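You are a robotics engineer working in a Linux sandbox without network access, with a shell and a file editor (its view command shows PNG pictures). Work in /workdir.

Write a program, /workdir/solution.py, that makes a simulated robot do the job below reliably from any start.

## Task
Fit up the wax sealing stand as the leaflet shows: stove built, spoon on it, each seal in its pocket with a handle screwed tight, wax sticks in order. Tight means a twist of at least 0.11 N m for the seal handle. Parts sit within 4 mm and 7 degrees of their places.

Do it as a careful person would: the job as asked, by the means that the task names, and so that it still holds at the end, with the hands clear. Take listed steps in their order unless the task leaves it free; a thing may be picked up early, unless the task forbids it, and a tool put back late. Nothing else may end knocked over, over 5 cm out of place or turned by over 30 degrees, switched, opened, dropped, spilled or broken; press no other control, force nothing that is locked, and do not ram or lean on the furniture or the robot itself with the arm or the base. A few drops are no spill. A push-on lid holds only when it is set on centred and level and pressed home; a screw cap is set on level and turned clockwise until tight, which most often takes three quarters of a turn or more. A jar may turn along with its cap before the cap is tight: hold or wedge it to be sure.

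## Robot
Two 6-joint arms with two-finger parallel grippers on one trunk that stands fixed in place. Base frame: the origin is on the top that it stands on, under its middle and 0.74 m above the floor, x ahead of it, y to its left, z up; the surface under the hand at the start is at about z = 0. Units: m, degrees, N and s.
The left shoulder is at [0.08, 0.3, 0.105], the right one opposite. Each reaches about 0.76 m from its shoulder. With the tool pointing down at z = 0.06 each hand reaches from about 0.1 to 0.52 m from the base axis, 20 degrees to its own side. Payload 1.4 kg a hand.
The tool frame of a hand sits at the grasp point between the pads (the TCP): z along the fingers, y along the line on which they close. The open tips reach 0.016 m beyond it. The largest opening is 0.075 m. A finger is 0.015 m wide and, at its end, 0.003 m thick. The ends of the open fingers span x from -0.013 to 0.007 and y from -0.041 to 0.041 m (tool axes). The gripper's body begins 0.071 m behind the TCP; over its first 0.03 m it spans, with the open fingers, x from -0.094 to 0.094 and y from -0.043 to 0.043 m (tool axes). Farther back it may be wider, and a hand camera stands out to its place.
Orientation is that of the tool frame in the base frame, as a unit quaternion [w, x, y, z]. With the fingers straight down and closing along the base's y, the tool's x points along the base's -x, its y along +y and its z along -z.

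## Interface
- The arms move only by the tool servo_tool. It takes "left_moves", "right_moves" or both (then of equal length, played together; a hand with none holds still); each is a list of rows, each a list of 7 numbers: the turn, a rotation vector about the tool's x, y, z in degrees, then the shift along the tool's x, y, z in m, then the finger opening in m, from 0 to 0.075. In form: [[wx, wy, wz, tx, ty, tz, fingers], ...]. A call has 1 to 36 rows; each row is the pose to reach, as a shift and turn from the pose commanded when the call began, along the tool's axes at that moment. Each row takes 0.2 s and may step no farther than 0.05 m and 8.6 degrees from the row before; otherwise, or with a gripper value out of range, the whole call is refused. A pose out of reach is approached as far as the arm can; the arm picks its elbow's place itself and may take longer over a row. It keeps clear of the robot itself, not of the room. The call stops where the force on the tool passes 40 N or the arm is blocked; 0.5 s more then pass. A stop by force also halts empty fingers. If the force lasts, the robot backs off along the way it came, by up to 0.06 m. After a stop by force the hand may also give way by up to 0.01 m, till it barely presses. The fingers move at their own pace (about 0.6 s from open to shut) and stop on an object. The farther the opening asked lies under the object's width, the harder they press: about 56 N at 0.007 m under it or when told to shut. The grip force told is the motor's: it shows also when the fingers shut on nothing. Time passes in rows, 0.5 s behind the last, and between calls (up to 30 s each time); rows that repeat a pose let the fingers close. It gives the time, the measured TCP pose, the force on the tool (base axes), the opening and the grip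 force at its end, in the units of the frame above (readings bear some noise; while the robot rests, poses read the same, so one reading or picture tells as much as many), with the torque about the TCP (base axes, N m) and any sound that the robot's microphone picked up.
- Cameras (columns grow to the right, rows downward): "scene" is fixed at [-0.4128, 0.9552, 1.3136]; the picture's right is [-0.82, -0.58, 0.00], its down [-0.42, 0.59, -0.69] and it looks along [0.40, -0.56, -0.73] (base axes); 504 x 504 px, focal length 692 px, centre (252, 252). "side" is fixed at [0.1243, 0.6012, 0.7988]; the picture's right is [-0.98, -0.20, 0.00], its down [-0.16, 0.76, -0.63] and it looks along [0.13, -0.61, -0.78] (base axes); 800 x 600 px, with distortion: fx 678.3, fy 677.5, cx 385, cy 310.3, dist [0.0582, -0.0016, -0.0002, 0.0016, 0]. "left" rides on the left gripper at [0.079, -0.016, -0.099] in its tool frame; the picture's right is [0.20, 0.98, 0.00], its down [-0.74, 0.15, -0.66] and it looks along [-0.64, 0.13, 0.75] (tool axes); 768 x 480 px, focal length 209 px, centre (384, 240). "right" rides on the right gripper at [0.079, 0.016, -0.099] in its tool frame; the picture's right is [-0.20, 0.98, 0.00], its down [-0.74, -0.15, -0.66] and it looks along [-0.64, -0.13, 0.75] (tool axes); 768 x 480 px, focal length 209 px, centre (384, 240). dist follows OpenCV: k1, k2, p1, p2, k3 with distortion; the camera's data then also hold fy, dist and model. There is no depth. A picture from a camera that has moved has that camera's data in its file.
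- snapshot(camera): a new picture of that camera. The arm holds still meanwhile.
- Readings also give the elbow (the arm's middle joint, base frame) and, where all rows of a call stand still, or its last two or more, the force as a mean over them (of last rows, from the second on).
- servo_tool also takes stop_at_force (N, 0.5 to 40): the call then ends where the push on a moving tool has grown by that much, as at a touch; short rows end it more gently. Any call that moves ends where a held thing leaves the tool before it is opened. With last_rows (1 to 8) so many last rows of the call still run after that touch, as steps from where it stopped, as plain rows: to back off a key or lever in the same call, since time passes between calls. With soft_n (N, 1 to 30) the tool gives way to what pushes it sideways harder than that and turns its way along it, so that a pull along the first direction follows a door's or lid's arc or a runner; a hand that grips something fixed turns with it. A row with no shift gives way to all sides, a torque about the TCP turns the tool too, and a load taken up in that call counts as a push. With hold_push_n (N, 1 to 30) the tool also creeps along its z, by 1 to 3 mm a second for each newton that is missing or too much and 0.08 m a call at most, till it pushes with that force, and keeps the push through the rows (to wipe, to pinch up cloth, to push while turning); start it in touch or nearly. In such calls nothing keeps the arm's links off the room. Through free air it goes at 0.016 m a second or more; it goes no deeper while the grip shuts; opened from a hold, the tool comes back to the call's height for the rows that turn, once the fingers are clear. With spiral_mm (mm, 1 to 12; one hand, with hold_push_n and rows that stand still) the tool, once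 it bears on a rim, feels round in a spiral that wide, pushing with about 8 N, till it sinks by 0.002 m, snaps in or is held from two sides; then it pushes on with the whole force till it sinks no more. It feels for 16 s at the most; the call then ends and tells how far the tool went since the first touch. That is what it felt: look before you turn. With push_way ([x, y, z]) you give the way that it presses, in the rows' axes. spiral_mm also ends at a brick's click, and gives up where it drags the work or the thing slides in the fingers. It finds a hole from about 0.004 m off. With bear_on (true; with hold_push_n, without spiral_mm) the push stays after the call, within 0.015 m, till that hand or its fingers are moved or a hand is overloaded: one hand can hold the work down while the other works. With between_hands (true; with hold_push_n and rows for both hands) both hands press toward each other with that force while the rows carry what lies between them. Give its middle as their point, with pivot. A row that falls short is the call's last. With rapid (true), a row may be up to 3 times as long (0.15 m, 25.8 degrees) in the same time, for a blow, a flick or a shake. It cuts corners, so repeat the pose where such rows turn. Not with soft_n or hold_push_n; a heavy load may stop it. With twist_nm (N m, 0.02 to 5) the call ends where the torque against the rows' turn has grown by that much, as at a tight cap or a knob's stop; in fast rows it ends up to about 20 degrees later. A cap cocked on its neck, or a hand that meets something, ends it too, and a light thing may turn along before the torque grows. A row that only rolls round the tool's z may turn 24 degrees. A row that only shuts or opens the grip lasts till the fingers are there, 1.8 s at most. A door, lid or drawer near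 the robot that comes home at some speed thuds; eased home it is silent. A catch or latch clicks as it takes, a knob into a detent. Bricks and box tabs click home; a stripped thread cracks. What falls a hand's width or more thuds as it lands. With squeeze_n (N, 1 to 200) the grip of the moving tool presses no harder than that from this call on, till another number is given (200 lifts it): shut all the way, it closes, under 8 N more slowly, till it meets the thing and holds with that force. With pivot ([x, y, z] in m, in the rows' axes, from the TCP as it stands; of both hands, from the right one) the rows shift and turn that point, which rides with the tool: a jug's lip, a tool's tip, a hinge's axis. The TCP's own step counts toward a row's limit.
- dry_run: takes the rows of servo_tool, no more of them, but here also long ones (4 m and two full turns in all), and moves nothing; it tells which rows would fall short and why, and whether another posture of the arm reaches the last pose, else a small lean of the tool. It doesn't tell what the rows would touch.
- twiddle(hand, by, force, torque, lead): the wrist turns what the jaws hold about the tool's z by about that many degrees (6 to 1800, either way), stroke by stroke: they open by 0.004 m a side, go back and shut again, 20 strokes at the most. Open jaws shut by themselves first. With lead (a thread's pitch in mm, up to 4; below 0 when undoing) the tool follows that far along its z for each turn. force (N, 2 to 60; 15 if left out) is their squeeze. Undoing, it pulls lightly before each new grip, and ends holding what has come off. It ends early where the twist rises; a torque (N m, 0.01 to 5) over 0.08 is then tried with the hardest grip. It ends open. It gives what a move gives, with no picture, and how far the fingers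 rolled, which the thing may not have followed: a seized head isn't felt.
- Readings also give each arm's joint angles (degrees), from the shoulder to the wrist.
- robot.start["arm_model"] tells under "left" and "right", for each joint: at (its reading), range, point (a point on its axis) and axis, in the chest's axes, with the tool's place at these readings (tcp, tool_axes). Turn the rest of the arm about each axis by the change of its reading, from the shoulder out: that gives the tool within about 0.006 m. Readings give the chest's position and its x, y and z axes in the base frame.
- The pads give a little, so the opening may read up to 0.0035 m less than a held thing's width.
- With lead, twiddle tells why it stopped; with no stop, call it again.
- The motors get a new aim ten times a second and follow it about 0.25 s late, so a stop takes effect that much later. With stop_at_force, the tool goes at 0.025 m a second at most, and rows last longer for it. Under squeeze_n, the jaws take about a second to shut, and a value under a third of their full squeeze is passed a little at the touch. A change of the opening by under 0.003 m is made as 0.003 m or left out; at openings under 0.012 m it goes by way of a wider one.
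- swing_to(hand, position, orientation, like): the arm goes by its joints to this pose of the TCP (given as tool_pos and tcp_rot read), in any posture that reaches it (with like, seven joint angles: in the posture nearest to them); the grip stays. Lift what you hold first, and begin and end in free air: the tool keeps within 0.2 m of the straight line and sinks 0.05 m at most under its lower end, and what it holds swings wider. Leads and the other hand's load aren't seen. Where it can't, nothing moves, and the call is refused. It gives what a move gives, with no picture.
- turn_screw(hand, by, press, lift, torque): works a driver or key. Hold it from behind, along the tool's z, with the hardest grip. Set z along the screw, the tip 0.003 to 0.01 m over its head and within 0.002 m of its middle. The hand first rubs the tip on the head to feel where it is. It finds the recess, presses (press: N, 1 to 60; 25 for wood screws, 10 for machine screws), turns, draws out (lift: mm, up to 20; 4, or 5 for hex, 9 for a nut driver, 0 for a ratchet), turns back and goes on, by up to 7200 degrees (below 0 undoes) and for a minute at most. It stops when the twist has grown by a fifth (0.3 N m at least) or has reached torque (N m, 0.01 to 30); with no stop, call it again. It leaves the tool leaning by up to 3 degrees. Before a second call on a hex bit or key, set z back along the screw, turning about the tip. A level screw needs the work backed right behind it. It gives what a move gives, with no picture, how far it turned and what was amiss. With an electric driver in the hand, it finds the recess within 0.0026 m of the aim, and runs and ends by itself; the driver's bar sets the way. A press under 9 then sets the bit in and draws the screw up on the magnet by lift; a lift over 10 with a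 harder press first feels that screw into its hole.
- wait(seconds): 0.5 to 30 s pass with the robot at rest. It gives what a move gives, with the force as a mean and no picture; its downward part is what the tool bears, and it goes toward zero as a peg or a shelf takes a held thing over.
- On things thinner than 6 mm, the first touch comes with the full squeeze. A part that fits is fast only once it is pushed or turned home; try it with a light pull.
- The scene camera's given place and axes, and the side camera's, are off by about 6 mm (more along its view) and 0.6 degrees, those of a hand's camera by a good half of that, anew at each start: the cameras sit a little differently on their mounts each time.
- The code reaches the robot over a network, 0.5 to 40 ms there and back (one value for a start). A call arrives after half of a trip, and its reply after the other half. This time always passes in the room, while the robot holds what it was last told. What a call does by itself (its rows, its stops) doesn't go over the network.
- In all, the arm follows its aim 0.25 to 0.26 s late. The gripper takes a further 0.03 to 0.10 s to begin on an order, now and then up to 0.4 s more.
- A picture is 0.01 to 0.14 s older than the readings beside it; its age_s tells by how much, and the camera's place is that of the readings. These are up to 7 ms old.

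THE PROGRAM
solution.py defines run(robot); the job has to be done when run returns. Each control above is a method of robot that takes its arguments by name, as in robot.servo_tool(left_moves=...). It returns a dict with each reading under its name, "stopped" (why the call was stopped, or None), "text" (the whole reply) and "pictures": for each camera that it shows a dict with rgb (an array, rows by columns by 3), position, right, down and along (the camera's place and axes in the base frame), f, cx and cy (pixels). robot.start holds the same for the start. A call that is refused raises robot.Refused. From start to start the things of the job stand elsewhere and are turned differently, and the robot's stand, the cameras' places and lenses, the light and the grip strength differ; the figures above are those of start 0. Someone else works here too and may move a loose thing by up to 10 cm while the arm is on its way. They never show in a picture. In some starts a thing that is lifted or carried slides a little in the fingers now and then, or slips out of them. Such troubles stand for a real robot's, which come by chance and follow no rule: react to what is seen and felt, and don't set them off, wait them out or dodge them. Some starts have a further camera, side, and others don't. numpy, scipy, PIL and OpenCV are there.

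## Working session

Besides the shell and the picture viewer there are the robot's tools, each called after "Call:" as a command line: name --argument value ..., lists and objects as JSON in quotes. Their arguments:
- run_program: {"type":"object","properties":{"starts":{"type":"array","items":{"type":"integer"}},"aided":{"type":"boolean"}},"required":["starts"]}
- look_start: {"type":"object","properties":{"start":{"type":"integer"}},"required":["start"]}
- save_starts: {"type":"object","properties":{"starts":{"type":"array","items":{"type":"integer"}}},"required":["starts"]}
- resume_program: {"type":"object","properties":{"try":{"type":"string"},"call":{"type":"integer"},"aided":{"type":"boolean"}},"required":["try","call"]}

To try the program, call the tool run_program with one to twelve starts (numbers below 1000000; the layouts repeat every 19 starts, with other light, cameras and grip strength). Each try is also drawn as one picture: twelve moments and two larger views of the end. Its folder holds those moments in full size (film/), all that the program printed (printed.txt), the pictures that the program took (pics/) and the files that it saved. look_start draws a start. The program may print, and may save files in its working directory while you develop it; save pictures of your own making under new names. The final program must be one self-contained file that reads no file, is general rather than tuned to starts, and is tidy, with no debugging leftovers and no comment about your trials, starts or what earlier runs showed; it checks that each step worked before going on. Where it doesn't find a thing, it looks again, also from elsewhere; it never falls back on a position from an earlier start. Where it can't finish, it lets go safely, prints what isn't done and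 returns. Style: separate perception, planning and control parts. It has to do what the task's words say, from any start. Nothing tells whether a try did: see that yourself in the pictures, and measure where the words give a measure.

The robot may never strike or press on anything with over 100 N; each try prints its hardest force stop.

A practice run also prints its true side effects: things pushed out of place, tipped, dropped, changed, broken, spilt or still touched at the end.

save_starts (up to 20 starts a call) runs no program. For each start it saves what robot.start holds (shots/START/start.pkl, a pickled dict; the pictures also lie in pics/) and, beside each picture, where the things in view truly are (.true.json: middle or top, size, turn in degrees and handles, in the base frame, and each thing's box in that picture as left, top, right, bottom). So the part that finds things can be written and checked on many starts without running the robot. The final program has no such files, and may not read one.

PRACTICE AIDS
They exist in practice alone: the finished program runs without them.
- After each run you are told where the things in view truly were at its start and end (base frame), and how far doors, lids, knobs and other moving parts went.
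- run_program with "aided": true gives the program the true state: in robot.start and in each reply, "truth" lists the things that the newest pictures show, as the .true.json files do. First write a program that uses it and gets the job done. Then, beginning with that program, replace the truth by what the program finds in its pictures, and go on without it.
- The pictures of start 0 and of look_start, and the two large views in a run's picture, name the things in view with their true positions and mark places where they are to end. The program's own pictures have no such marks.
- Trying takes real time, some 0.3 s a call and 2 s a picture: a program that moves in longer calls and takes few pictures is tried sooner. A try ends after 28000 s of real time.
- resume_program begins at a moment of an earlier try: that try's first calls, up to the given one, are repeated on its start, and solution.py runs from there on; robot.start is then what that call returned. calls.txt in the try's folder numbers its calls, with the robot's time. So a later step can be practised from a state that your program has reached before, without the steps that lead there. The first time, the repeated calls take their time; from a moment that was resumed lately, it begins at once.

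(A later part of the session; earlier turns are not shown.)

```bash
cd /workdir && cat src/30_fit.py src/35_scene.py src/37_find.py
```

```text
def match_edges(shape, pose, picture, camera, reach, screens):
    """A shape's edge points in view, the pixels where they are seen, their normals and their strengths."""
    points, directions = shape.outline(carry(inv(pose), camera[:3, 3]))
    outer = carry(pose, points)
    pixels, tangents, _ = picture.edge_frames(outer, directions @ pose[:3, :3].T, camera)
    shown = picture.within(picture.free, pixels) & ((outer - camera[:3, 3]) @ camera[:3, 2] > 0.02)
    for screen, place in screens:
        if shown.any():
            shown[shown] = ~screen.crosses(carry(inv(place), outer[shown]), carry(inv(place), camera[:3, 3]))
    if not shown.any():
        return points[shown], pixels[shown], pixels[shown], np.zeros(0)
    seen, strengths = find_steps(picture.rgb, pixels[shown], tangents[shown], reach)
    return points[shown], seen, normals_of(tangents[shown]), strengths


BORNE_OUT = 0.32  # the least support that a part has where it truly is


@dataclass
class Fit:
    pose: np.ndarray
    covariance: np.ndarray
    count: int      # edge points in view
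    support: float  # the share of them that the pictures bear out


def fit_shape(shape, guess, covariance, views, screens=(), play=0.0005, reaches=(4, 3, 2, 1.5), start=None):
    """Fit a shape's edges to views, given as pictures with camera poses that may each be off by some play.
    Screens are shapes that may hide it."""
    stiffness = block_diag(np.linalg.inv(covariance), np.eye(3 * len(views)) / play ** 2)
    pose, offsets = guess if start is None else start, np.zeros((len(views), 3))
    for reach in reaches:
        matches = [match_edges(shape, pose, picture, shifted(camera, offset), reach, screens)
                   for (picture, camera), offset in zip(views, offsets)]
        levers, strengths = np.vstack([match[0] for match in matches]), np.concatenate([match[3] for match in matches])
        for scale in (reach / 2, reach / 3, reach / 4):
            errors, slopes = zip(*[picture.misfit(shifted(camera, offset), carry(pose, points), seen, normals)
                                   for (picture, camera), offset, (points, seen, normals, _)
                                   in zip(views, offsets, matches)])
            by_views = block_diag(*[slope[:, :3] for slope in slopes])
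            errors, slopes = np.concatenate(errors), -np.vstack(slopes)[:, :3]
            slopes = np.c_[slopes, np.cross(levers @ pose[:3, :3].T, slopes), by_views]
            weighted = slopes.T * (robust_weights(errors, scale) * np.clip(strengths / 0.15 - 0.3, 0, 1) / 6)
            left = np.linalg.inv(weighted @ slopes + stiffness)
            step = -left @ (weighted @ errors + stiffness @ np.r_[gap(pose, guess), offsets.ravel()])
            pose, offsets = nudged(pose, step[:6]), offsets + step[6:].reshape(-1, 3)
    borne_out = np.clip(strengths / 0.1 - 0.4, 0, 1) * np.exp(-(errors / 0.9) ** 2)
    return Fit(pose, left[:6, :6], len(errors), borne_out.sum() / (len(errors) + 3))


def fit_in_hand(kind, pose, views, screens, tries):
    """Two fits of a held part, all in the tool's frame: where it was, and the best of some tries as if it had slid."""
    def attempt(slide, turn, **options):
        covariance = doubt([slide, 0.0003, slide], [0.5, turn, 0.5], lever=-pose[:3, 3])
        if kind.roller is not None:
            covariance += doubt([0] * 3, [2 * turn, 0, 0], pose[:3, :3], pose[:3, :3] @ kind.roller)
        if options:
            step = draws.multivariate_normal(np.zeros(6), covariance / 2)
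            options['start'] = nudged(options['start'], step * draws.choice([0.4, 1]))
        return fit_shape(kind.shape, pose, covariance, views, screens, 0.0001, **options)

    kept = best = attempt(0.0007, 1.5)
    draws = np.random.default_rng(0)
    for _ in range(tries * (kept.support < 0.75)):
        fit = attempt(0.004, 8, start=best.pose, reaches=(8, 5, 3, 2, 1.5)[draws.integers(3):])
        best = fit if fit.support > best.support and fit.count > 0.7 * kept.count else best
    return kept, best


class Scene:
    """Where everything is believed to be."""

    def __init__(self):
        self.landmarks = Landmarks()
        self.leaflet = leaflet_shape(LEAFLET_WIDTH + 2 * LEAFLET_PLAY), np.eye(4)
        self.robot = frame(np.r_[-STAND_AHEAD, 0])
        self.unseen = [(UNSEEN_SHAPE, np.eye(4))]
        # Parts that are sought together are found in this order, the plainest first.
        kinds = *STICKS.values(), *[LEG] * 3, *[HANDLE] * 3, SPOON, PLATE, *SEALS.values(), TEA_LIGHT
        self.parts = [Part(kind) for kind in kinds]

    @property
    def stand(self):
        return level_frame(*self.landmarks.stand)

    def pose(self, part):
        return self.stand @ part.pose if part.seat else part.pose

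    def lose(self, part, last):
        part.pose, part.seat, part.last, part.tight = None, None, last, False

    def occupant(self, seat):
        return next((part for part in self.parts if part.seat is seat), None)

    def covered(self, part):
        return any(other.seat and part.seat in other.seat.covers for other in self.parts)

    def accept(self, part, seat):
        """Count a loose part as seated if it is where a seat would have it."""
        exact = None if part.pose is None else seat.snapped(inv(self.stand) @ part.pose)
        if exact is not None:
            part.pose, part.doubt, part.seat = exact, seat.doubt, seat
        return exact is not None

    def loose(self, without=()):
        """The shapes and poses of the parts that lie or sit somewhere."""
        return [(part.kind.shape, self.pose(part)) for part in self.parts
                if part.pose is not None and part not in without]

    def bodies(self, without=()):
        """Everything to keep clear of, with the lost parts where they were last."""
        lost = [(part.kind.shape, part.last) for part in self.parts if part.last is not None]
        return [(BOARD_SHAPE, np.eye(4)), (STAND_SHAPE, self.stand), (ROBOT_SHAPE, self.robot),
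                (SURROUNDS_SHAPE, np.eye(4)), self.leaflet] + self.unseen + lost + self.loose(without)

    def ground(self, margin):
        """Points just over the open ground, up to a margin around the board."""
        xs, ys = (np.arange(low - margin, high + margin + 1e-3, 0.04) for low, high in zip(BOARD[2], BOARD[0]))
        points = at_height(np.array(list(itertools.product(xs, ys))), 0)
        points[:, 2] = np.maximum(self.floor(points), BOARD_TOP) + 0.005
        covered = (points[:, 0] > LEAFLET_FOOT[0] - 0.02) & (np.abs(points[:, 1]) < LEAFLET_WIDTH / 2)
        return points[~covered & (ROBOT_SHAPE.distance(carry(inv(self.robot), points)) > 0.01)]

    def floor(self, points):
        """The height of the table, the board or the stand under points."""
        on_board = ((points[..., :2] < BOARD[0]) & (points[..., :2] > BOARD[2])).all(-1)
        on_stand = (np.abs(carry(inv(self.stand), points)[..., :2]) < STAND[0]).all(-1)
        return np.where(on_stand, STAND_TOP, BOARD_TOP * on_board)

    def dropped(self, kind, poses):
        """Poses raised or lowered till the part touches the floor."""
        corners = carry(poses, kind.shape.corners[::1 + len(kind.shape.corners) // 60])
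        return shifted(poses, (self.floor(corners) - corners[..., 2]).max(-1)[..., None] * Z)

    def screens(self, pose, without=()):
        """What may hide something at a pose from the camera."""
        near = [body for body in self.loose(without) if np.linalg.norm(body[1][:3, 3] - pose[:3, 3]) < 0.13]
        return [(FITTINGS_SHAPE, np.eye(4)), (STAND_SHAPE, self.stand)] + near

    def examine(self, kind, pose, covariance, pictures, without=()):
        """Fit a part that is supposed to be at a pose."""
        views = [(picture, picture.pose) for picture in pictures]
        return fit_shape(kind.shape, pose, covariance, views, self.screens(pose, without))

    def track(self, part, pictures):
        """Refine a part's pose by pictures; it is lost if they belie it, or if it has left its seat."""
        kind, pose, seat = part.kind, self.pose(part), part.seat
        fit = self.examine(kind, pose, part.doubt, sharpest(pictures, kind, pose), [part])
        log('    track', kind.name, fmt(gap(kind.aligned(fit.pose, pose), pose)), fit.count, '%.2f' % fit.support)
        if fit.count >= 20:
            part.pose, part.seat = kind.aligned(fit.pose, pose), None
            if fit.support < BORNE_OUT or seat and not self.accept(part, seat):
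                self.lose(part, pose)

    def place_leaflet(self, pictures):
        """Find how far the leaflet stands to the side, by the dark drawing near its foot."""
        shifts = np.arange(-LEAFLET_PLAY, LEAFLET_PLAY, 0.002)
        ys = shifts[:, None, None] + LEAFLET_DRAWING[:, None] + np.outer([1, -1], [-0.006, 0.006])
        rows = LEAFLET_FOOT + np.outer(np.linspace(0.12, 0.24, 6), LEAFLET_TOP - LEAFLET_FOOT)
        points = (rows + np.multiply.outer(ys, Y)[..., None, :]).reshape(-1, 3)
        total, count = np.zeros((2, len(shifts), 2))
        for picture in pictures:
            pixels = picture.project(points)
            shown = picture.within(picture.free, pixels) & ~STAND_SHAPE.crosses(points, picture.pose[:3, 3])
            column, row = np.clip(pixels.round(), 0, picture.size - 1).astype(int).T
            values = np.where(shown, picture.brightness[row, column], np.nan).reshape(*ys.shape, -1)
            steps = values[:, :, 0] - values[:, :, 1]
            total, count = total + np.nansum(steps, -1), count + np.isfinite(steps).sum(-1)
        contrast = (total / (count + 3)).min(1)
        log('leaflet', shifts[contrast.argmax()], contrast.max(), np.median(contrast))
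        if contrast.max() > 0.4:
            self.leaflet = leaflet_shape(LEAFLET_WIDTH + 0.015), frame(shifts[contrast.argmax()] * Y)


class Finder:
    """Finds parts in located pictures: their colours suggest poses, and their edges settle them."""

    # A point that is seen against a backdrop of some tint lies before it only above this height.
    TOPS = np.array([{'walnut': STAND_TOP, 'beech': RACK_TOP, 'hidden': np.inf}.get(name, -np.inf) for name in TINT])

    LIKENESS = np.array([[1 if a == b else 0.4 if {a, b} in AKIN else -0.3 for a in TINT] for b in TINT])

    def __init__(self, scene, pictures):
        self.scene, self.pictures, self.draws = scene, pictures, np.random.default_rng(len(pictures))
        self.grounds = [self.empty_ground(picture) for picture in pictures]
        self.claim(scene.loose())

    def empty_ground(self, picture):
        """The tint that each pixel would have with no parts about."""
        ground = np.full(picture.hand.shape, TINT['white'], np.uint8)
        ground[picture.patch(at_height(BOARD, BOARD_TOP))] = TINT['board']
        ground[picture.patch(at_height(BOARD_LABEL, BOARD_TOP))] = TINT['white']
        ground[picture.silhouette([(FITTINGS_SHAPE, np.eye(4))]) > 0] = TINT['beech']
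        ground[picture.silhouette([(STAND_SHAPE, self.scene.stand)]) > 0] = TINT['walnut']
        hidden = cv2.morphologyEx(ground, cv2.MORPH_GRADIENT, np.ones((3, 3))) | 1 - picture.free
        hidden |= picture.silhouette([(ROBOT_SHAPE, self.scene.robot), self.scene.leaflet])
        hidden[[0, -1]], hidden[:, [0, -1]] = 1, 1
        near = picture.patch(at_height(ring(0.3) + picture.pose[:2, 3], 0)) & picture.patch(at_height(TABLE, 0))
        ground[(hidden > 0) | ~near] = TINT['hidden']
        return ground

    def claim(self, bodies):
        for picture, ground in zip(self.pictures, self.grounds):
            ground[cv2.dilate(picture.silhouette(bodies), np.ones((3, 3))) > 0] = TINT['hidden']

    def votes(self, kind, poses):
        """For each pose and spot, the sum of the pictures' votes for it, and the number of pictures that see it."""
        points, tints = carry(poses, kind.spots[:, :3]), kind.spots[:, 3].astype(int)
        total, count = np.zeros((2, *points.shape[:2]))
        for picture, ground in zip(self.pictures, self.grounds):
            near = np.linalg.norm(poses[:, :2, 3] - picture.pose[:2, 3], axis=1) < 0.33
            pixels = np.clip(picture.project(points[near]).round(), 0, picture.size - 1).astype(int)
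            seen, rim, behind = (image[pixels[..., 1], pixels[..., 0]] for image in (*picture.tints, ground))
            shown = points[near, :, 2] > self.TOPS[behind]
            votes = np.where(seen == behind, -1.0 * (seen != tints), self.LIKENESS[seen, tints])
            total[near] += shown * np.where(tints == TINT['rim'], 2.0 * rim - 1, votes)
            count[near] += shown
        return total, count

    def colour(self, kind, poses):
        """How well the colours bear out poses, from -1 to 1."""
        total, count = self.votes(kind, poses)
        return (total / (count + 0.6)).sum(1) / np.maximum((count > 0).sum(1), 0.7 * len(kind.spots))

    def suggest(self, kind, rest):
        """Poses at rest that put one of the kind's spots on a pixel of its tint."""
        poses = [np.zeros((0, 4, 4))]
        for (picture, ground), tint in itertools.product(zip(self.pictures, self.grounds), np.unique(kind.spots[:, 3])):
            marked = (picture.tints[0] == tint) & (ground != tint) & (ground != TINT['hidden'])
            _, patches, sizes, _ = cv2.connectedComponentsWithStats(marked.astype(np.uint8))
            pixels = np.argwhere(patches)
            if len(pixels):
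                chances = 1 / (sizes[patches[patches > 0], cv2.CC_STAT_AREA] + 400)
                count = min(len(pixels), 8000 // len(self.pictures))
                pixels = self.draws.choice(pixels, count, p=chances / chances.sum())
                yaws, tilts = self.draws.uniform(0, 2 * np.pi, count), self.draws.normal(size=(count, 3)) ** 3
                drawn = frame(rotation=rot(tilts.clip(-4, 4) * rad([6, 6, 0])) @ spin(Z, yaws)) @ rest
                spot = carry(drawn, self.draws.choice(kind.spots[kind.spots[:, 3] == tint, None, :3], count))[:, 0]
                level = np.where(ground[tuple(pixels.T)] == TINT['walnut'], STAND_TOP, BOARD_TOP)
                place = picture.on_level(pixels[:, ::-1], (level + spot[:, 2])[:, None])
                poses.append(self.scene.dropped(kind, shifted(drawn, place - spot)))
        return np.concatenate(poses)

    def polish(self, kind, poses):
        """Shake poses, keeping for each what the colours like best."""
        for size in (1, 0.7, 0.35) if len(poses) else ():
            steps = size * self.draws.normal(size=(60, len(poses), 6)) * np.r_[0.004, 0.004, 0, rad([9, 9, 12])]
            steps[0], steps[:30, :, 3:5] = 0, 0
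            middles = carry(poses, kind.middle)
            tries = frame(middles + steps[..., :3], rot(steps[..., 3:])) @ frame(-middles) @ poses
            tries = self.scene.dropped(kind, tries.reshape(-1, 4, 4))
            scores = (self.colour(kind, tries) - 0.15 * kind.lean(tries)).reshape(steps.shape[:2])
            poses = tries.reshape(-1, len(poses), 4, 4)[scores.argmax(0), np.arange(len(poses))]
        return poses

    def best(self, kind, poses, count, least):
        """The poses that the colours like best, no two of them alike."""
        scores, chosen = self.colour(kind, poses), []
        middles = carry(poses, kind.middle)
        while len(chosen) < count and scores.max(initial=-1) > least:
            chosen.append(scores.argmax())
            scores[np.linalg.norm(middles - middles[chosen[-1]], axis=1) < 0.012] = -1
        return poses[chosen]

    def levelled(self, kind, pose):
        """The rest on level ground that is nearest to a pose."""
        up = pose[:3, :3] @ kind.nearest_up(pose)
        return self.scene.dropped(kind, turned(pose, turn_between(up, Z), carry(pose, kind.middle)))

    def shaken(self, kind, pose):
        turn = pose[:3, :3] @ (self.draws.normal(size=3) * np.minimum(0.006 / kind.reach, rad(20)))
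        return shifted(turned(pose, turn, carry(pose, kind.middle)), self.draws.normal(size=3) * [0.002, 0.002, 0.001])

    def fit_loose(self, kind, pose):
        """Settle a rough pose by the edges: at rest on level ground, unless it fits clearly better tilted or aloft."""
        def fit_resting(guess):
            guess = self.levelled(kind, guess)
            return self.scene.examine(kind, guess, kind.doubt(guess, [0.003, 0.003, 0.0004], [0.5, 0.5, 6]), pictures)

        def fit_free(guess):
            return self.scene.examine(kind, guess, kind.doubt(guess, [0.003, 0.003, 0.002], [8] * 3), pictures)

        pictures, support = sharpest(self.pictures, kind, pose), attrgetter('support')
        level = fit_resting(pose)
        for k in range(10):
            if 0.04 * (k - 2) < level.support < 0.72 - 0.015 * k:
                level = max(level, fit_resting(self.shaken(kind, (pose, level.pose)[k % 2])), key=support)
        best = max(level, fit_free(pose), key=support)
        for k in range(36):
            if min(0.025 * (k - 4), 0.36) < best.support < 0.7 - 0.004 * k:
                start = (pose, best.pose, level.pose, best.pose)[k % 4]
                best = max(best, fit_free(self.shaken(kind, start)), key=support)
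        level = max(level, fit_resting(best.pose), key=support)
        aloft = abs(self.scene.dropped(kind, best.pose)[2, 3] - best.pose[2, 3]) > 0.002
        return best if best.support > level.support + 0.06 + 0.06 * aloft else level

    def fit_seated(self, seat):
        """Fit a part in a seat, unless it fits clearly better stuck above it or askew."""
        kind, pose = seat.kind, self.scene.stand @ seat.pose
        pictures = sharpest(self.pictures, kind, pose)
        fits = [(0, self.scene.examine(kind, shifted(pose, -drop * Z), seat.doubt, pictures))
                for drop in {0, seat.thread}]
        for rise in np.arange(0.004, seat.depth + 0.003, 0.003):
            stuck = shifted(pose, rise * Z)
            fits.append((0.05, self.scene.examine(kind, stuck, seat.doubt, pictures)))
            fits += [(0.1, self.scene.examine(kind, guess, kind.doubt(guess, [0.002] * 3, [6] * 3), pictures))
                     for guess in (self.shaken(kind, stuck) for _ in range(4))]
        return max(fits, key=lambda option: option[1].support - option[0])[1]

    def fits(self, kind):
        """Fits of a kind of part: in a seat or the rack, where one was last seen, then at rest anywhere."""
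        lasts = [part.last for part in self.scene.parts if part.kind is kind and part.last is not None]
        for seat in SEATS:
            apart = [np.linalg.norm((last - self.scene.stand @ seat.pose)[:2, 3]) for last in lasts]
            if seat.kind is kind and not self.scene.occupant(seat) and min(apart, default=1) < 0.04:
                yield self.fit_seated(seat)
        stored = self.best(kind, kind.stores, 3, 0)
        for pose in stored:
            covariance = doubt([0.0004] * 3, [2, 2, 2], lever=0.008 * Z)
            yield self.scene.examine(kind, pose, covariance, sharpest(self.pictures, kind, pose))
        known = self.best(kind, np.reshape([*stored, *lasts], (-1, 4, 4)), 3, 0)
        yield from (self.fit_loose(kind, pose) for pose in [*known, *self.polish(kind, known)])
        for rest in kind.rests:
            poses = self.suggest(kind, rest)
            for count in (40, 10):
                poses = self.polish(kind, self.best(kind, poses, count, -0.3))
            yield from (self.fit_loose(kind, pose) for pose in self.best(kind, poses, 4, 0.15))

    def is_usual(self, kind, pose):
        """Whether a part sits in a seat, stands in its rack, or rests in its usual way."""
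        homes = [self.scene.stand @ seat.pose for seat in SEATS if seat.kind is kind] + list(kind.stores)
        return (any(kind.near(pose, home, 0.005, 5) for home in homes)
                or not kind.rack and kind.lean(pose) < rad(3) and abs((pose - kind.rests[0])[2, 2]) < 0.3)

    def likeliest(self, kind):
        """How sure the surest sighting of a part of a kind is (0 if there is none), and its fit."""
        best = (0, None)
        for fit in self.fits(kind):
            colour, usual = self.colour(kind, fit.pose[None])[0], self.is_usual(kind, fit.pose)
            log('     ', kind.name, (carry(fit.pose, kind.middle) * 1e3).round(), fit.pose[2, :3], fit.count, '%.2f %.2f' % (fit.support, colour), usual)
            if fit.support > BORNE_OUT + 0.02 and colour > 0.25:
                best = max(best, (fit.support * np.sqrt(colour) - 0.06 * (not usual), fit), key=itemgetter(0))
            if best[0] > (0.38 if kind.rack else 0.5):
                break
        return best

    def find(self, parts):
        """Give poses to those of some lost parts that the pictures show. Parts that look alike vie for a sighting."""
        for _, group in itertools.groupby(parts, lambda part: part.kind.name.split()[-1]):
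            group, sightings = list(group), {}
            while group:
                sightings = {kind: sightings.get(kind) or self.likeliest(kind)
                             for kind in dict.fromkeys(part.kind for part in group)}
                kind, (sure, fit) = max(sightings.items(), key=lambda item: item[1][0])
                if sure <= 0:
                    break
                part = next(part for part in group if part.kind is kind)
                lying = frame(rotation=spin(Z, heading(fit.pose[:3, 2]))) @ LYING
                part.pose, part.last = kind.aligned(fit.pose, lying), None
                part.doubt = fit.covariance + kind.doubt(fit.pose, [0.0004, 0.0004, 0.0002], [0.2, 0.2, 1])
                group.remove(part)
                self.claim([(kind.shape, fit.pose)])
                sightings = {kind: (sure, other) for kind, (sure, other) in sightings.items()
                             if sure <= 0 or np.linalg.norm((other.pose - fit.pose)[:3, 3]) > 0.03}
```

```bash
cd /workdir && cat src/20_picture.py
```

```text
# ====================================================================================================== perception

class Picture:
    """A hand camera's picture, with the camera's pose in the cell and in the tool."""

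    def __init__(self, data, mount, opening):
        self.rgb = cv2.GaussianBlur(data['rgb'].astype(np.float32), (0, 0), 0.6)
        self.focal, self.centre = data['f'], np.array([data['cx'], data['cy']]) - 0.5
        self.size = np.array(self.rgb.shape[1::-1])
        self.mount, self.opening, self.pose = mount, opening, None
        self.blueness = (self.rgb[..., 2] - self.rgb[..., 0]) / (self.rgb.mean(2) + 10)
        self.brightness = np.log(self.rgb[..., 0] + self.rgb[..., 1] + 16)
        self.hand = np.zeros(self.rgb.shape[:2], np.uint8)
        for side, hull in itertools.product((-1, 1), FINGER_HULLS):
            self.fill(self.hand, self.project(on_finger(hull, side, opening), mount))
        self.fill(self.hand, self.project(BODY_HULL, mount))
        self.free = cv2.erode(1 - self.hand, np.ones((9, 9)))

    @staticmethod
    def fill(mask, pixels):
        corners = np.clip(pixels * 16, -1e6, 1e6).round().astype(np.int32)
        cv2.fillConvexPoly(mask, cv2.convexHull(corners), 1, shift=4)

    def project(self, points, pose=None):
        pose = self.pose if pose is None else pose
        local = (points - pose[..., None, :3, 3]) @ pose[..., :3, :3]
        return self.focal * local[..., :2] / np.maximum(local[..., 2:], 1e-3) + self.centre

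    def silhouette(self, bodies, pose=None):
        """The mask of the pixels that shapes at poses cover."""
        pose = self.pose if pose is None else pose
        mask = np.zeros_like(self.hand)
        for shape, place in bodies:
            for solid in shape.solids:
                corners = carry(place, solid.rings.reshape(-1, 3))
                if ((corners - pose[:3, 3]) @ pose[:3, 2]).max() > 0.01:
                    self.fill(mask, self.project(corners, pose))
        return mask

    def leave_out(self, hulls):
        """Take no notice of the pixels that some convex things cover."""
        mask = np.zeros_like(self.hand)
        for hull in hulls:
            self.fill(mask, self.project(hull))
        self.free &= cv2.erode(1 - mask, np.ones((5, 5)))

    def patch(self, corners):
        """The mask of the pixels that a flat convex outline covers."""
        points, mask = along_edges(corners, 0.002)[0], np.zeros_like(self.hand)
        points = points[(points - self.pose[:3, 3]) @ self.pose[:3, 2] > 0.005]
        if len(points):
            self.fill(mask, self.project(points))
        return mask > 0

    @cached_property
    def tints(self):
        """Each pixel's colour class, and whether an edge runs there."""
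        logs = np.log(self.rgb + 6)
        features = logs - logs[..., 1:2] * np.float32([1, 0, 1])
        board = self.patch(at_height(BOARD, BOARD_TOP)) & (self.blueness > 0.1) & (self.free > 0)
        features -= np.median(features[board] if board.any() else features[self.free > 0], 0)
        costs = [np.square((features - np.float32(mean)) / np.float32(spread)).sum(2)
                 + np.float32(2 * np.log(spread).sum()) for mean, spread in COLOURS.values()]
        tints = np.argmin(costs, 0)
        edges = cv2.morphologyEx(self.brightness, cv2.MORPH_GRADIENT, np.ones((3, 3))) > 0.12
        return np.where(edges & (tints == TINT['white']), TINT['rim'], tints).astype(np.uint8), edges

    def sharpness(self, points):
        """How well the picture shows some points: most of them, near, and from above."""
        rays = points - self.pose[:3, 3]
        shown = self.within(self.free, self.project(points)) & ~STAND_SHAPE.solids[0].crosses(points, self.pose[:3, 3])
        steepness = np.sqrt(np.clip(-unit(rays)[:, 2], 0, 1)).mean()
        return shown.mean() ** 2 * steepness / np.linalg.norm(rays, axis=1).mean()

    def rays(self, pixels):
        return np.c_[(pixels - self.centre) / self.focal, np.ones(len(pixels))]

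    def on_level(self, pixels, z):
        """Where the rays through pixels meet a level plane."""
        rays = self.rays(pixels) @ self.pose[:3, :3].T
        return self.pose[:3, 3] + rays * (z - self.pose[2, 3]) / np.minimum(rays[:, 2:], -1e-3)

    def within(self, mask, pixels):
        index = pixels.round().astype(int)
        inside = ((index > 4) & (index < self.size - 5)).all(1)
        inside[inside] = mask[index[inside, 1], index[inside, 0]] > 0
        return inside

    def shows(self, points, distance, poses=None):
        """Which points the camera sees from well above and within a distance, here or at each of other poses."""
        poses = self.pose if poses is None else poses
        eyes = np.broadcast_to(poses[..., None, :3, 3], poses.shape[:-2] + points.shape)
        rays, pixels = points - eyes, self.project(points, poses)
        shown = (np.linalg.norm(rays, axis=-1) < distance) & (unit(rays)[..., 2] < -0.68)
        shown[shown] = self.within(cv2.erode(self.free, np.ones((31, 31)), borderValue=0), pixels[shown])
        if shown.any():
            shown[shown] = ~STAND_SHAPE.solids[0].crosses((eyes + rays)[shown], eyes[shown])
        return shown

    def edge_frames(self, points, directions, pose):
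        """Pixels of edge points, the edges' directions in the picture, and pixels per metre along them."""
        pixels = self.project(points, pose)
        tangents = (self.project(points + 1e-4 * directions, pose) - pixels) / 1e-4
        return pixels, unit(tangents), np.linalg.norm(tangents, axis=1)

    def misfit(self, pose, points, seen, normals):
        """Pixel distances of points from their seen edges, and how a nudge of the camera changes them."""
        offsets = points - pose[:3, 3]
        local = offsets @ pose[:3, :3]
        plane = local[:, :2] / local[:, 2:]
        slope = np.c_[normals, -np.sum(normals * plane, 1)] * (self.focal / local[:, 2:]) @ pose[:3, :3].T
        return np.sum((self.focal * plane + self.centre - seen) * normals, 1), -np.c_[slope, np.cross(offsets, slope)]


def sharpest(pictures, kind, pose):
    """The few pictures that show a part at a pose best."""
    return sorted(pictures, key=lambda picture: -picture.sharpness(carry(pose, kind.spots[:, :3])))[:4]


def normals_of(tangents):
    return np.c_[tangents[:, 1], -tangents[:, 0]]


def profiles(image, pixels, tangents, across, along=(-0.8, 0.0, 0.8)):
    """The image's values across edges, averaged along them: edge x place x channel."""
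    along = np.broadcast_to(along, (len(pixels), np.shape(along)[-1]))
    places = (pixels[:, None, None] + tangents[:, None, None] * along[:, :, None, None]
              + normals_of(tangents)[:, None, None] * across[:, None]).astype(np.float32)
    values = cv2.remap(image, places.reshape(len(pixels), -1, 2), None, cv2.INTER_LINEAR, None, cv2.BORDER_REPLICATE)
    return values.reshape(places.shape[:3] + (-1,)).mean(1)


def peaks(places, strengths):
    """Place and height of each row's peak; the height is 0 where the row only rises toward an end."""
    k = np.clip(strengths.argmax(1), 1, strengths.shape[1] - 2)
    before, top, after = (strengths[np.arange(len(k)), k + i] for i in (-1, 0, 1))
    fraction = np.clip(0.5 * (before - after) / np.minimum(before - 2 * top + after, -1e-9), -1, 1)
    return places[k] + fraction * (places[1] - places[0]), np.where(top >= np.maximum(before, after), top, 0)


def find_steps(image, pixels, tangents, reach, relative=True):
    """The strongest colour step across each predicted edge: its pixel and its strength."""
    across = np.arange(-reach - 1, reach + 1.01, 0.5)
    values = profiles(image, pixels, tangents, across)
    steps = np.linalg.norm(values[:, 2:] - values[:, :-2], axis=2)
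    offsets, strengths = peaks(across[1:-1], steps / (values.mean((1, 2))[:, None] + 15) if relative else steps)
    return pixels + normals_of(tangents) * offsets[:, None], strengths


def find_lines(image, pixels, tangents, reach, lengths):
    """The brightest thin line across each predicted one: its pixel and its strength."""
    across = np.arange(-reach - 2.5, reach + 2.51, 0.5)
    values = profiles(image, pixels, tangents, across, np.outer(lengths, np.linspace(-0.5, 0.5, 11)))[..., 0]
    left, right = values[:, 4:-4] - values[:, :-8], values[:, 4:-4] - values[:, 8:]
    offsets, strengths = peaks(across[4:-4], 0.5 * np.minimum(left, right) + 0.25 * (left + right))
    return pixels + normals_of(tangents) * offsets[:, None], strengths


def robust_weights(errors, reach):
    scale = max(reach, 0.4)
    return 1 / (1 + (errors / scale) ** 2) ** (2 if scale < 1 else 1) / max(scale, 0.6) ** 2


def fit_mount(pictures, mount):
    """Where the camera truly sits in the tool, from the outlines of the open fingers."""
    outlines = [along_edges(on_finger(FINGER_OUTLINE, side, pictures[0].opening)[::side], 0.003, False, 0.0005)
                for side in (-1, 1)]
    points, directions = (np.vstack(column) for column in zip(*outlines))
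    mean = np.mean([picture.rgb for picture in pictures], 0)
    picture = pictures[0]

    def contrast(pose):
        pixels, tangents, _ = picture.edge_frames(points, directions, pose)
        values = profiles(mean, pixels, tangents, np.array([-2.5, 2.5]), [0.0])
        return np.minimum(np.linalg.norm(values[:, 0] - values[:, 1], axis=1), 30).sum()

    spread = np.linspace(-0.008, 0.008, 9)
    mount = max((shifted(mount, step) for step in itertools.product(spread, spread, 1.2 * spread)), key=contrast)
    for reach in (4, 3, 2, 2):
        pixels, tangents, _ = picture.edge_frames(points, directions, mount)
        seen, strengths = find_steps(mean, pixels, tangents, reach)
        for _ in range(3):
            errors, slopes = picture.misfit(mount, points, seen, normals_of(tangents))
            weighted = slopes[:, :3].T * (robust_weights(errors, reach / 4) * (strengths > 0.04))
            mount = shifted(mount, -np.linalg.solve(weighted @ slopes[:, :3] + 1e4 * np.eye(3), weighted @ errors))
    return mount


class Landmarks:
    """The edges of the stand, the racks and the board and the board's grid lines, by which pictures are located.
    The stand is loose on the board, so its x, y and turn are estimated along with each picture."""

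    OPENING, RIM, RACK, BORDER, LINE = range(5)

    def __init__(self):
        # Each group has its edges, its kind, and +1 or -1 if only the edges far from or near to the camera count.
        groups = [(along_edges(at_height(corners, STAND_TOP), 0.004), self.OPENING, 0) for corners in OPENINGS]
        groups.append((along_edges(at_height(STAND, STAND_TOP), 0.008, margin=0.01), self.RIM, 1))
        groups += [(along_edges(at_height(rack, z), 0.005, margin=0.002), self.RACK, side)
                   for rack in RACKS for z, side in [(RACK_TOP, 1), (BOARD_TOP, -1)]]
        groups.append((along_edges(at_height(BOARD, BOARD_TOP), 0.012), self.BORDER, 0))
        xs, ys = np.arange(-0.21, 0.1, GRID), np.arange(-0.36, 0.37, GRID)
        lines = [[(x, ys[0]), (x, ys[-1])] for x in xs] + [[(xs[0], y), (xs[-1], y)] for y in ys]
        groups += [(along_edges(at_height(line, BOARD_TOP), GRID, False), self.LINE, 0) for line in lines]
        self.points, self.directions = (np.vstack([group[0][i] for group in groups]) for i in (0, 1))
        self.kinds, self.sides = (np.concatenate([np.full(len(group[0][0]), group[i]) for group in groups])
                                  for i in (1, 2))
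        self.stand, self.stand_doubt = np.zeros(3), np.zeros((3, 3))

    def doubt_stand(self, shift):
        self.stand_doubt = self.stand_doubt + np.diag([shift, shift, shift / 0.1]) ** 2

    def placed(self, stand):
        return np.where(self.kinds[:, None] <= self.RIM, carry(level_frame(*stand), self.points), self.points)

    def match(self, picture, pose, stand, reach, bare, mat):
        """Which landmarks are in view, the pixels where they are seen, their normals, and whether they were found."""
        points, kinds = self.placed(stand), self.kinds
        pixels, tangents, scale = picture.edge_frames(points, self.directions, pose)
        rays = points - pose[:3, 3]
        distance = np.linalg.norm(rays, axis=1)
        crossing = pose[:3, 3] + rays * (STAND_TOP - pose[2, 3]) / np.minimum(rays[:, 2:], -1e-3)
        behind = (np.abs(carry(inv(level_frame(*stand)), [crossing, points])[..., :2]) < STAND[0]).all(2).any(0)
        across = np.cross(self.directions, Z)
        spacing = np.abs(np.sum((picture.project(points + GRID * across, pose) - pixels) * normals_of(tangents), 1))
        usable = (picture.within(bare, pixels) & (rays @ pose[:3, 2] > 0.02) & (distance < 0.4)
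                  & (-rays[:, 2] > 0.2 * distance) & ~(behind & (kinds > self.RIM))
                  & (self.sides * np.sum(rays * across, 1) >= 0)
                  & ((kinds != self.LINE) | (picture.within(mat, pixels) & (spacing > max(8, 2 * reach)))))
        seen, found = pixels.copy(), np.zeros(len(points), bool)
        chosen = usable & (kinds <= self.RACK)
        if chosen.any():
            seen[chosen], strengths = find_steps(picture.rgb, pixels[chosen], tangents[chosen], reach)
            found[chosen] = strengths > 0.08
        chosen = usable & (kinds == self.BORDER)
        if chosen.any():
            seen[chosen], strengths = find_steps(picture.blueness, pixels[chosen], tangents[chosen], reach, False)
            found[chosen] = strengths > 0.04
        chosen = usable & (kinds == self.LINE)
        if chosen.any():
            seen[chosen], strengths = find_lines(picture.brightness, pixels[chosen], tangents[chosen], reach,
                                                 0.75 * GRID * scale[chosen])
            found[chosen] = (strengths > 0.006) & (strengths < 0.2)
        return usable, seen[usable], normals_of(tangents[usable]), found[usable]

    def locate(self, picture, guess, covariance, bodies):
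        """The step from the guess to the camera's pose and the information on it; None if too few landmarks agree."""
        bare = picture.free & cv2.erode(1 - picture.silhouette(bodies, guess), np.ones((7, 7)))
        mat = cv2.erode((picture.blueness > 0.12).astype(np.uint8), np.ones((7, 7)))
        self.doubt_stand(0.0001)
        covariance = block_diag(covariance, self.stand_doubt)
        stiffness, draws = np.linalg.inv(covariance), np.random.default_rng(0)
        vague = np.diag(covariance) @ np.repeat([1, 0.04, 0.5, 0], [3, 3, 2, 1]) > 0.004 ** 2
        results = []
        for attempt in range(12 if vague else 1):
            step = draws.multivariate_normal(np.zeros(9), covariance) * (attempt > 0)
            for reach in (8, 6, 4, 3, 3) if vague else (5, 3, 2):
                usable, seen, normals, found = self.match(picture, nudged(guess, step[:6]), self.stand + step[6:],
                                                          reach, bare, mat)
                for scale in (reach / 2, reach / 4, reach / 6):
                    points, kinds = self.placed(self.stand + step[6:])[usable], self.kinds[usable]
                    errors, slopes = picture.misfit(nudged(guess, step[:6]), points, seen, normals)
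                    by_stand = -np.c_[slopes[:, :2], np.cross(points, slopes[:, :3])[:, 2]]
                    slopes = np.c_[slopes, by_stand * (kinds[:, None] <= self.RIM)]
                    weighted = slopes.T * (robust_weights(errors, scale) * found / 4)
                    information = weighted @ slopes
                    step = step - np.linalg.solve(information + stiffness, weighted @ errors + stiffness @ step)
            counts = np.bincount(kinds[found & (np.abs(errors) < 0.7)], minlength=5)
            merit = counts @ [2, 2, 2, 2, 1] - 2 * step @ stiffness @ step
            results.append((merit, step, information + stiffness, counts))
        _, step, information, counts = max(results, key=itemgetter(0))
        picture.counts = counts  # DEV
        if counts.sum() < 30:
            return None
        left = np.linalg.inv(information)
        self.stand, self.stand_doubt = self.stand + step[6:], left[6:, 6:]
        return step[:6], np.linalg.inv(left[:6, :6]) - stiffness[:6, :6]

    @staticmethod
    def search(picture, guess, spread):
        """A rough camera pose, from the patches of brown stand and blue board alone."""
        pixels = np.mgrid[0:picture.size[0]:9, 0:picture.size[1]:9].reshape(2, -1).T
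        rays = picture.rays(pixels)
        keep = picture.within(picture.free, pixels) & (unit(rays) @ guess[2, :3] < -0.35)
        rays, blueness = rays[keep], picture.blueness[pixels[keep, 1], pixels[keep, 0]]
        blue, brown = blueness > 0.1, blueness < -0.3

        def agreement(step):
            pose = nudged(guess, step)
            directions = rays @ pose[:3, :3].T
            slopes = directions[:, :2] / directions[:, 2:]
            top, foot = (pose[:2, 3] + slopes * (z - pose[2, 3]) for z in (STAND_TOP, BOARD_TOP))
            stand = (np.abs(top) < STAND[0]).all(1) | (np.abs(foot) < STAND[0]).all(1)
            board = ((foot < BOARD[0]) & (foot > BOARD[2])).all(1) & ~stand
            return (np.sum(board == blue) + np.sum(stand == brown)) / (2 * len(rays))

        draws, mean, covariance = np.random.default_rng(0), np.zeros(6), np.diag(np.square(spread))
        for _ in range(14):
            steps = draws.multivariate_normal(mean, covariance, 250)
            scores = np.array([agreement(step) - 0.001 * np.sum((step / spread) ** 2) for step in steps])
            elite = steps[np.argsort(-scores)[:30]]
            mean, covariance = elite.mean(0), 0.25 * covariance + np.cov(elite.T)
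        return nudged(guess, mean), agreement(mean)
```

```bash
cd /workdir && cat src/60_arm.py src/01_dev.py; cat ds3.py; cat tmp/sp1.py
```

```text
# ========================================================================================================= control

@dataclass
class Load:
    part: Part
    pose: np.ndarray   # in the tool, by the last picture
    known: np.ndarray  # the same, as gripped or as last seen from the side
    opening: float
    doubtful: bool = False  # it may have slid


def between(start, end, step, turn):
    """Poses on the straight way from start to end, the end included."""
    change = gap(end, start)
    count = int(max(np.linalg.norm(change[:3]) / step, np.linalg.norm(change[3:]) / turn)) + 1
    return [nudged(start, change * k / count) for k in range(1, count + 1)]


class Arm:
    """One arm: it moves the tool to true poses in the cell, and calibrates itself with each picture."""

    # The joints are springs toward their aims, with a friction that grows with their load.
    STIFFNESS, FRICTION, LOAD_FRICTION = np.array([80, 80, 80, 10, 10, 10]), [0.35, 0.27, 0.33, 0.05, 0.08, 0.07], 0.165
    DAMPING = np.array([0, 0, 0, 0.8, 0.8, 0.8])  # in rows: how much longer the wrist takes to follow
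    LONGEST_ROW, WIDEST_ROW, MOST_ROWS, CALMING_ROWS = 0.043, rad(7.5), 36, 3

    def __init__(self, robot, side, scene):
        self.robot, self.side, self.scene = robot, side, scene
        start = robot.start
        self.kinematics = Kinematics(start['arm_model'][side], start['chest position'])
        self.calibration = Calibration(self.kinematics, STAND_AHEAD)
        self.joints, self.slack = self.kinematics.rest, np.zeros(6)
        self.read(start)
        self.aim, self.bias, self.fingers = self.joints, np.zeros(6), FULL_OPENING
        axes = np.transpose([start['pictures'][side][key] for key in ('right', 'down', 'along')])
        self.mount = frame([0.0789, 0.016 if side == 'right' else -0.016, -0.0991],
                           rot(rotvec(self.kinematics.tool[:3, :3].T @ axes)))
        self.picture, self.blank, self.load = None, None, None

    # ---- readings

    def read(self, reply):
        turn = Rotation.from_quat(np.roll(reply[self.side + '_tcp_rot'], -1)).as_matrix()
        joints = self.kinematics.inverse(frame(reply[self.side + '_tool_pos'], turn))[0]
        self.calibration.travel(joints - self.joints)
        self.joints = joints
        self.opening, self.moment = reply[self.side + '_opening'], reply[self.side + '_moment']
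        self.force = np.array(reply[self.side + '_force'])  # DEV

    @property
    def tool(self):
        return self.calibration.predict(self.joints, self.slack)

    @property
    def held(self):
        """The pose of the part in the hand."""
        return self.tool @ self.load.pose

    # ---- pictures

    def snap(self):
        return Picture(self.robot.snapshot(camera=self.side)['pictures'][self.side], self.mount, self.opening)

    def look(self, picture=None):
        """Take a picture, find where it was taken from, and learn from that."""
        picture = picture or self.snap()
        guess, slopes, covariance = self.calibration.expect(self.joints, self.slack, self.mount)
        bodies = self.scene.loose() + ([(self.load.part.kind.shape, self.held)] if self.load else [])
        found = self.scene.landmarks.locate(picture, guess, covariance, bodies)
        if found:
            self.calibration.learn(slopes, covariance, *found)
        picture.located, picture.pose = bool(found), nudged(guess, found[0]) if found else guess
        self.picture = picture
        return picture

    def find_stand(self):
        """Tie the arm to the cell by a first picture of the stand."""
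        picture = self.blank = self.snap()
        self.mount = picture.mount = fit_mount([picture], self.mount)
        guess, slopes, covariance = self.calibration.expect(self.joints, self.slack, self.mount)
        pose, agreement = Landmarks.search(picture, guess, np.sqrt(np.diag(covariance)))
        if agreement < 0.8:
            return False
        information = np.diag(np.r_[[0.005] * 3, rad([1.2] * 3)] ** -2)
        step = np.linalg.solve(np.linalg.inv(covariance) + information, information @ gap(pose, guess))
        self.calibration.learn(slopes, covariance, step, information)
        return self.look(picture).located

    # ---- motion

    def lag(self, joints, torques=0):
        """How far a moving joint trails its aim."""
        return (self.FRICTION + self.LOAD_FRICTION * np.abs(self.kinematics.loads(joints) - torques)) / self.STIFFNESS

    def path_of(self, tools):
        path = self.calibration.joints_for(tools)[0]
        if self.kinematics.room(path).min() < 0:
            raise Refusal('a pose is out of reach')
        return path

    def aims_for(self, start, path, torques):
        """Aims that lead the joints along a path and exert torques, in spite of friction, play and damping."""
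        aims, at = [], start
        path, torques = (np.concatenate([values, [values[-1]] * self.CALMING_ROWS]) for values in (path, torques))
        speeds = np.gradient(np.vstack([start, path]), axis=0)[1:]
        for joints, speed, torque in zip(path, speeds, torques):
            moving = np.abs(joints - at) > rad(0.08)
            self.slack, at = np.where(moving, np.sign(joints - at), self.slack), np.where(moving, joints, at)
            lead = (self.lag(joints, torque) + self.calibration.PLAY) * self.slack + self.DAMPING * speed
            aims.append(at + lead + torque / self.STIFFNESS + self.bias)
        return aims

    def send(self, aims, **options):
        """Play joint aims as rows; returns the reply of the last call."""
        poses, steps = [self.kinematics.forward(self.aim)[0]], [self.aim]
        for aim in aims:
            count = len(between(poses[-1], self.kinematics.forward(aim)[0], self.LONGEST_ROW, self.WIDEST_ROW))
            for step in np.linspace(steps[-1], aim, count + 1)[1:]:
                steps.append(step)
                poses.append(self.kinematics.forward(step)[0])
        for first in range(0, len(poses) - 1, self.MOST_ROWS):
            rows = inv(poses[first]) @ np.array(poses[first + 1:first + 1 + self.MOST_ROWS])
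            rows = np.c_[deg(rotvec(rows[:, :3, :3])), rows[:, :3, 3], np.full(len(rows), self.fingers)]
            moves, postures = {self.side + '_moves': rows.tolist()}, np.array(steps[first + 1:first + 1 + len(rows)])
            try:
                self.rehearse(moves, postures)
                reply = self.robot.servo_tool(**moves, **options)
            except self.robot.Refused as refusal:
                raise Refusal(str(refusal)) from refusal
            self.read(reply)
            self.aim = postures[-1]
            if reply['stopped'] or 'out of reach' in reply['text']:
                self.aim = self.joints + self.bias + (0 if reply['stopped'] else self.lag(self.joints) * self.slack)
                log('  STOP', reply['stopped'], self.opening, self.force)
                raise Trouble(reply['stopped'] or 'the arm fell short of a pose')
        return reply

    def rehearse(self, moves, postures):
        """Ask the robot beforehand about rows that come near its body or a joint's end."""
        if self.kinematics.elbow_room(postures).min() < 0.04 or self.kinematics.room(postures).min() < rad(2):
            short = re.search(r'fall short: row (\d+)', self.robot.dry_run(**moves)['text'])
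            if short:
                self.kinematics.shun(postures[int(short[1]) - 1], 5)
                log('  refused', deg(self.kinematics.shunned[-1]), self.kinematics.elbow_room(self.kinematics.shunned[-1]))
                raise Refusal('the robot would be in its own way')

    def follow(self, path):
        """Move through free air along joint vectors, easing into the last."""
        start = self.joints - self.calibration.PLAY * self.slack
        before = path[-2] if len(path) > 1 else start
        path = np.vstack([path[:-1], before + np.outer([0.7, 1.0], path[-1] - before)])
        reply = self.send(self.aims_for(start, path, 0 * path))
        surplus = self.aim - self.joints - self.lag(self.joints) * self.slack - self.bias
        self.bias = self.bias + np.where(np.abs(self.joints - start) > rad(0.4), 0.6, 0.3) * surplus.clip(-0.02, 0.02)
        return reply

    def line(self, *poses, step=0.02, turn=rad(5)):
        """Move the tool in straight lines through poses."""
        way = [self.tool]
        for pose in poses:
            way += between(way[-1], pose, step, turn)
        return self.follow(self.path_of(np.array(way[1:])))

    def travel(self, tool):
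        """Move to a tool pose over whatever stands in the way."""
        return self.follow(plan_route(self, self.path_of(tool), self.fingers, Relief(self.scene.bodies())))

    def settle(self, goal, tolerance):
        """Bring the tool to the pose that goal() gives, by eye; returns how far it is off."""
        for _ in range(3):
            self.line(goal())
            self.look()
            miss = np.linalg.norm(gap(self.tool, goal())[:3])
            if miss < tolerance:
                break
        return miss

    def press(self, stroke, point):
        """Move in touch. The stroke lists tool poses, each with the force to exert at a point of the tool."""
        poses, forces = (np.array(column) for column in zip(*stroke))
        path = self.path_of(poses)
        tools, points, axes = self.kinematics.forward(path)
        torques = np.sum(np.cross(axes, carry(tools, point) - points) * forces, -1).T
        return self.send(self.aims_for(path[0], path[1:], torques[1:]))

    def grip(self, opening, squeeze=200):
        self.fingers = float(np.clip(opening, 0, FULL_OPENING))
        return self.send([self.aim], squeeze_n=squeeze)


def log(*a):
    with open('my.txt','a') as f: print(*a,file=f)
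def fmt(g): return ' '.join('%.1f'%v for v in g[:3]*1e3)+' | '+' '.join('%.1f'%v for v in deg(g[3:]))
def true_at(part,scene): return TRUE(part,scene)
def true_held(arm,pose): return HELD(arm,pose)
def now(job): return NOW(job)
def where():
    import traceback,sys
    return ' '.join('%s:%d'%(f.name,f.lineno) for f in traceback.extract_tb(sys.exc_info()[2]))
FORCE_WITNESS=False
np.set_printoptions(suppress=True,precision=1,linewidth=200)
TROUBLES=[]
def dev_cap(job):
    TROUBLES.append(1)
    if len(TROUBLES)>=7 or float(now(job).split('/')[0])>2100: raise RuntimeError('dev cap')
from ds2 import *
class Run:
    def __init__(s,run):
        d=s.d=glob.glob(f'/workdir/runs/{run}')[0];s.L=pickle.load(open(d+'/log.pkl','rb'));s.M=pickle.load(open(d+'/pics.pkl','rb'))
        files=[f for f in sorted(glob.glob(d+'/pics/*.png'),key=lambda f:int(f.split('/')[-1].split('_')[0])) if '/000_' not in f]
        s.F=dict(zip([i for i,l in enumerate(s.L) if l[0]=='snapshot'],files))
        s.S=next((np.array(t['centre'])*[1,1,0] for n,k,r in s.L for t in r.get('truth',[]) if t['name']=='sealing stand'),None)
    def pic(s,m):
        data=dict(s.L[m['call']][2]['pictures'][m['side']]);data['rgb']=cv2.imread(s.F[m['call']])[...,::-1]
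        p=Picture(data,m['mount'],m['opening']);p.pose,p.located,p.meta,p.file,p.call=m['pose'],m['located'],m,s.F[m['call']],m['call']
        p.truth=[dict(t,centre=np.array(t['centre'])-s.S) for t in s.L[m['call']][2].get('truth',[])]
        return p
    def pics(s,a,b): return [s.pic(m) for m in s.M if a<=m['call']<=b]
    def scene(s,p):
        sc=Scene();sc.landmarks.stand=p.meta['stand'].copy();sc.unseen=[];sc.robot=frame([-s.S[0],-s.S[1],0]);return sc
def label(im,t):
    cv2.putText(im,str(t),(3,12),0,.4,(0,255,255),1);return im
def views_of(R,c,n=3,a=0,b=9999,pred=lambda m:True):
    def key(m):
        l=carry(inv(m['pose']),c);u=208.7*l[:2]/max(l[2],1e-3)
        return np.linalg.norm(l)+(l[2]<.03 or abs(u[0])>330 or u[1]<-200 or u[1]>60)*9
    return [R.pic(m) for m in sorted([m for m in R.M if a<=m['call']<=b and pred(m)],key=key)[:n]]
from ds3 import *
ims=[]
for run in sys.argv[1:]:
    R=Run(run)
    M=[m for m in R.M if m['load'] and m['load'][0]=='melting spoon']
    a,b=M[0]['call'],M[-1]['call'];side=M[0]['side']
    W=[m for m in R.M if a<=m['call']<=b and m['side']!=side]
    after=[m for m in R.M if m['call']>b][:2]
    print(run,[m['call'] for m in M],[m['call'] for m in W],[m['call'] for m in after])
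    last=M[1]
    for m in [M[0],M[1]]+W[:1]+[M[-1]]+after:
        p=R.pic(m)
        h=m if m['load'] else last
        if m['load']: last=m
        P=h['tool']@h['load'][1]
        c=p.project(carry(P,[[.01,0,.012]]))[0].round().astype(int)
        d=np.linalg.norm(P[:3,3]-p.pose[:3,3]);r=int(209*.04/d)+6
        raw=cv2.copyMakeBorder(cv2.imread(p.file),200,200,200,200,cv2.BORDER_CONSTANT)
        im=cv2.resize(raw[c[1]+200-r:c[1]+200+r,c[0]+200-r:c[0]+200+r],(250,250),interpolation=cv2.INTER_CUBIC)
        ims.append(label(im,f"{run[4:]} {m['call']} {m['side'][0]}"))
    while len(ims)%6: ims.append(np.zeros((250,250,3),np.uint8))
cv2.imwrite('/workdir/tmp/a.png',np.vstack([np.hstack(ims[i:i+6]) for i in range(0,len(ims),6)]))
```

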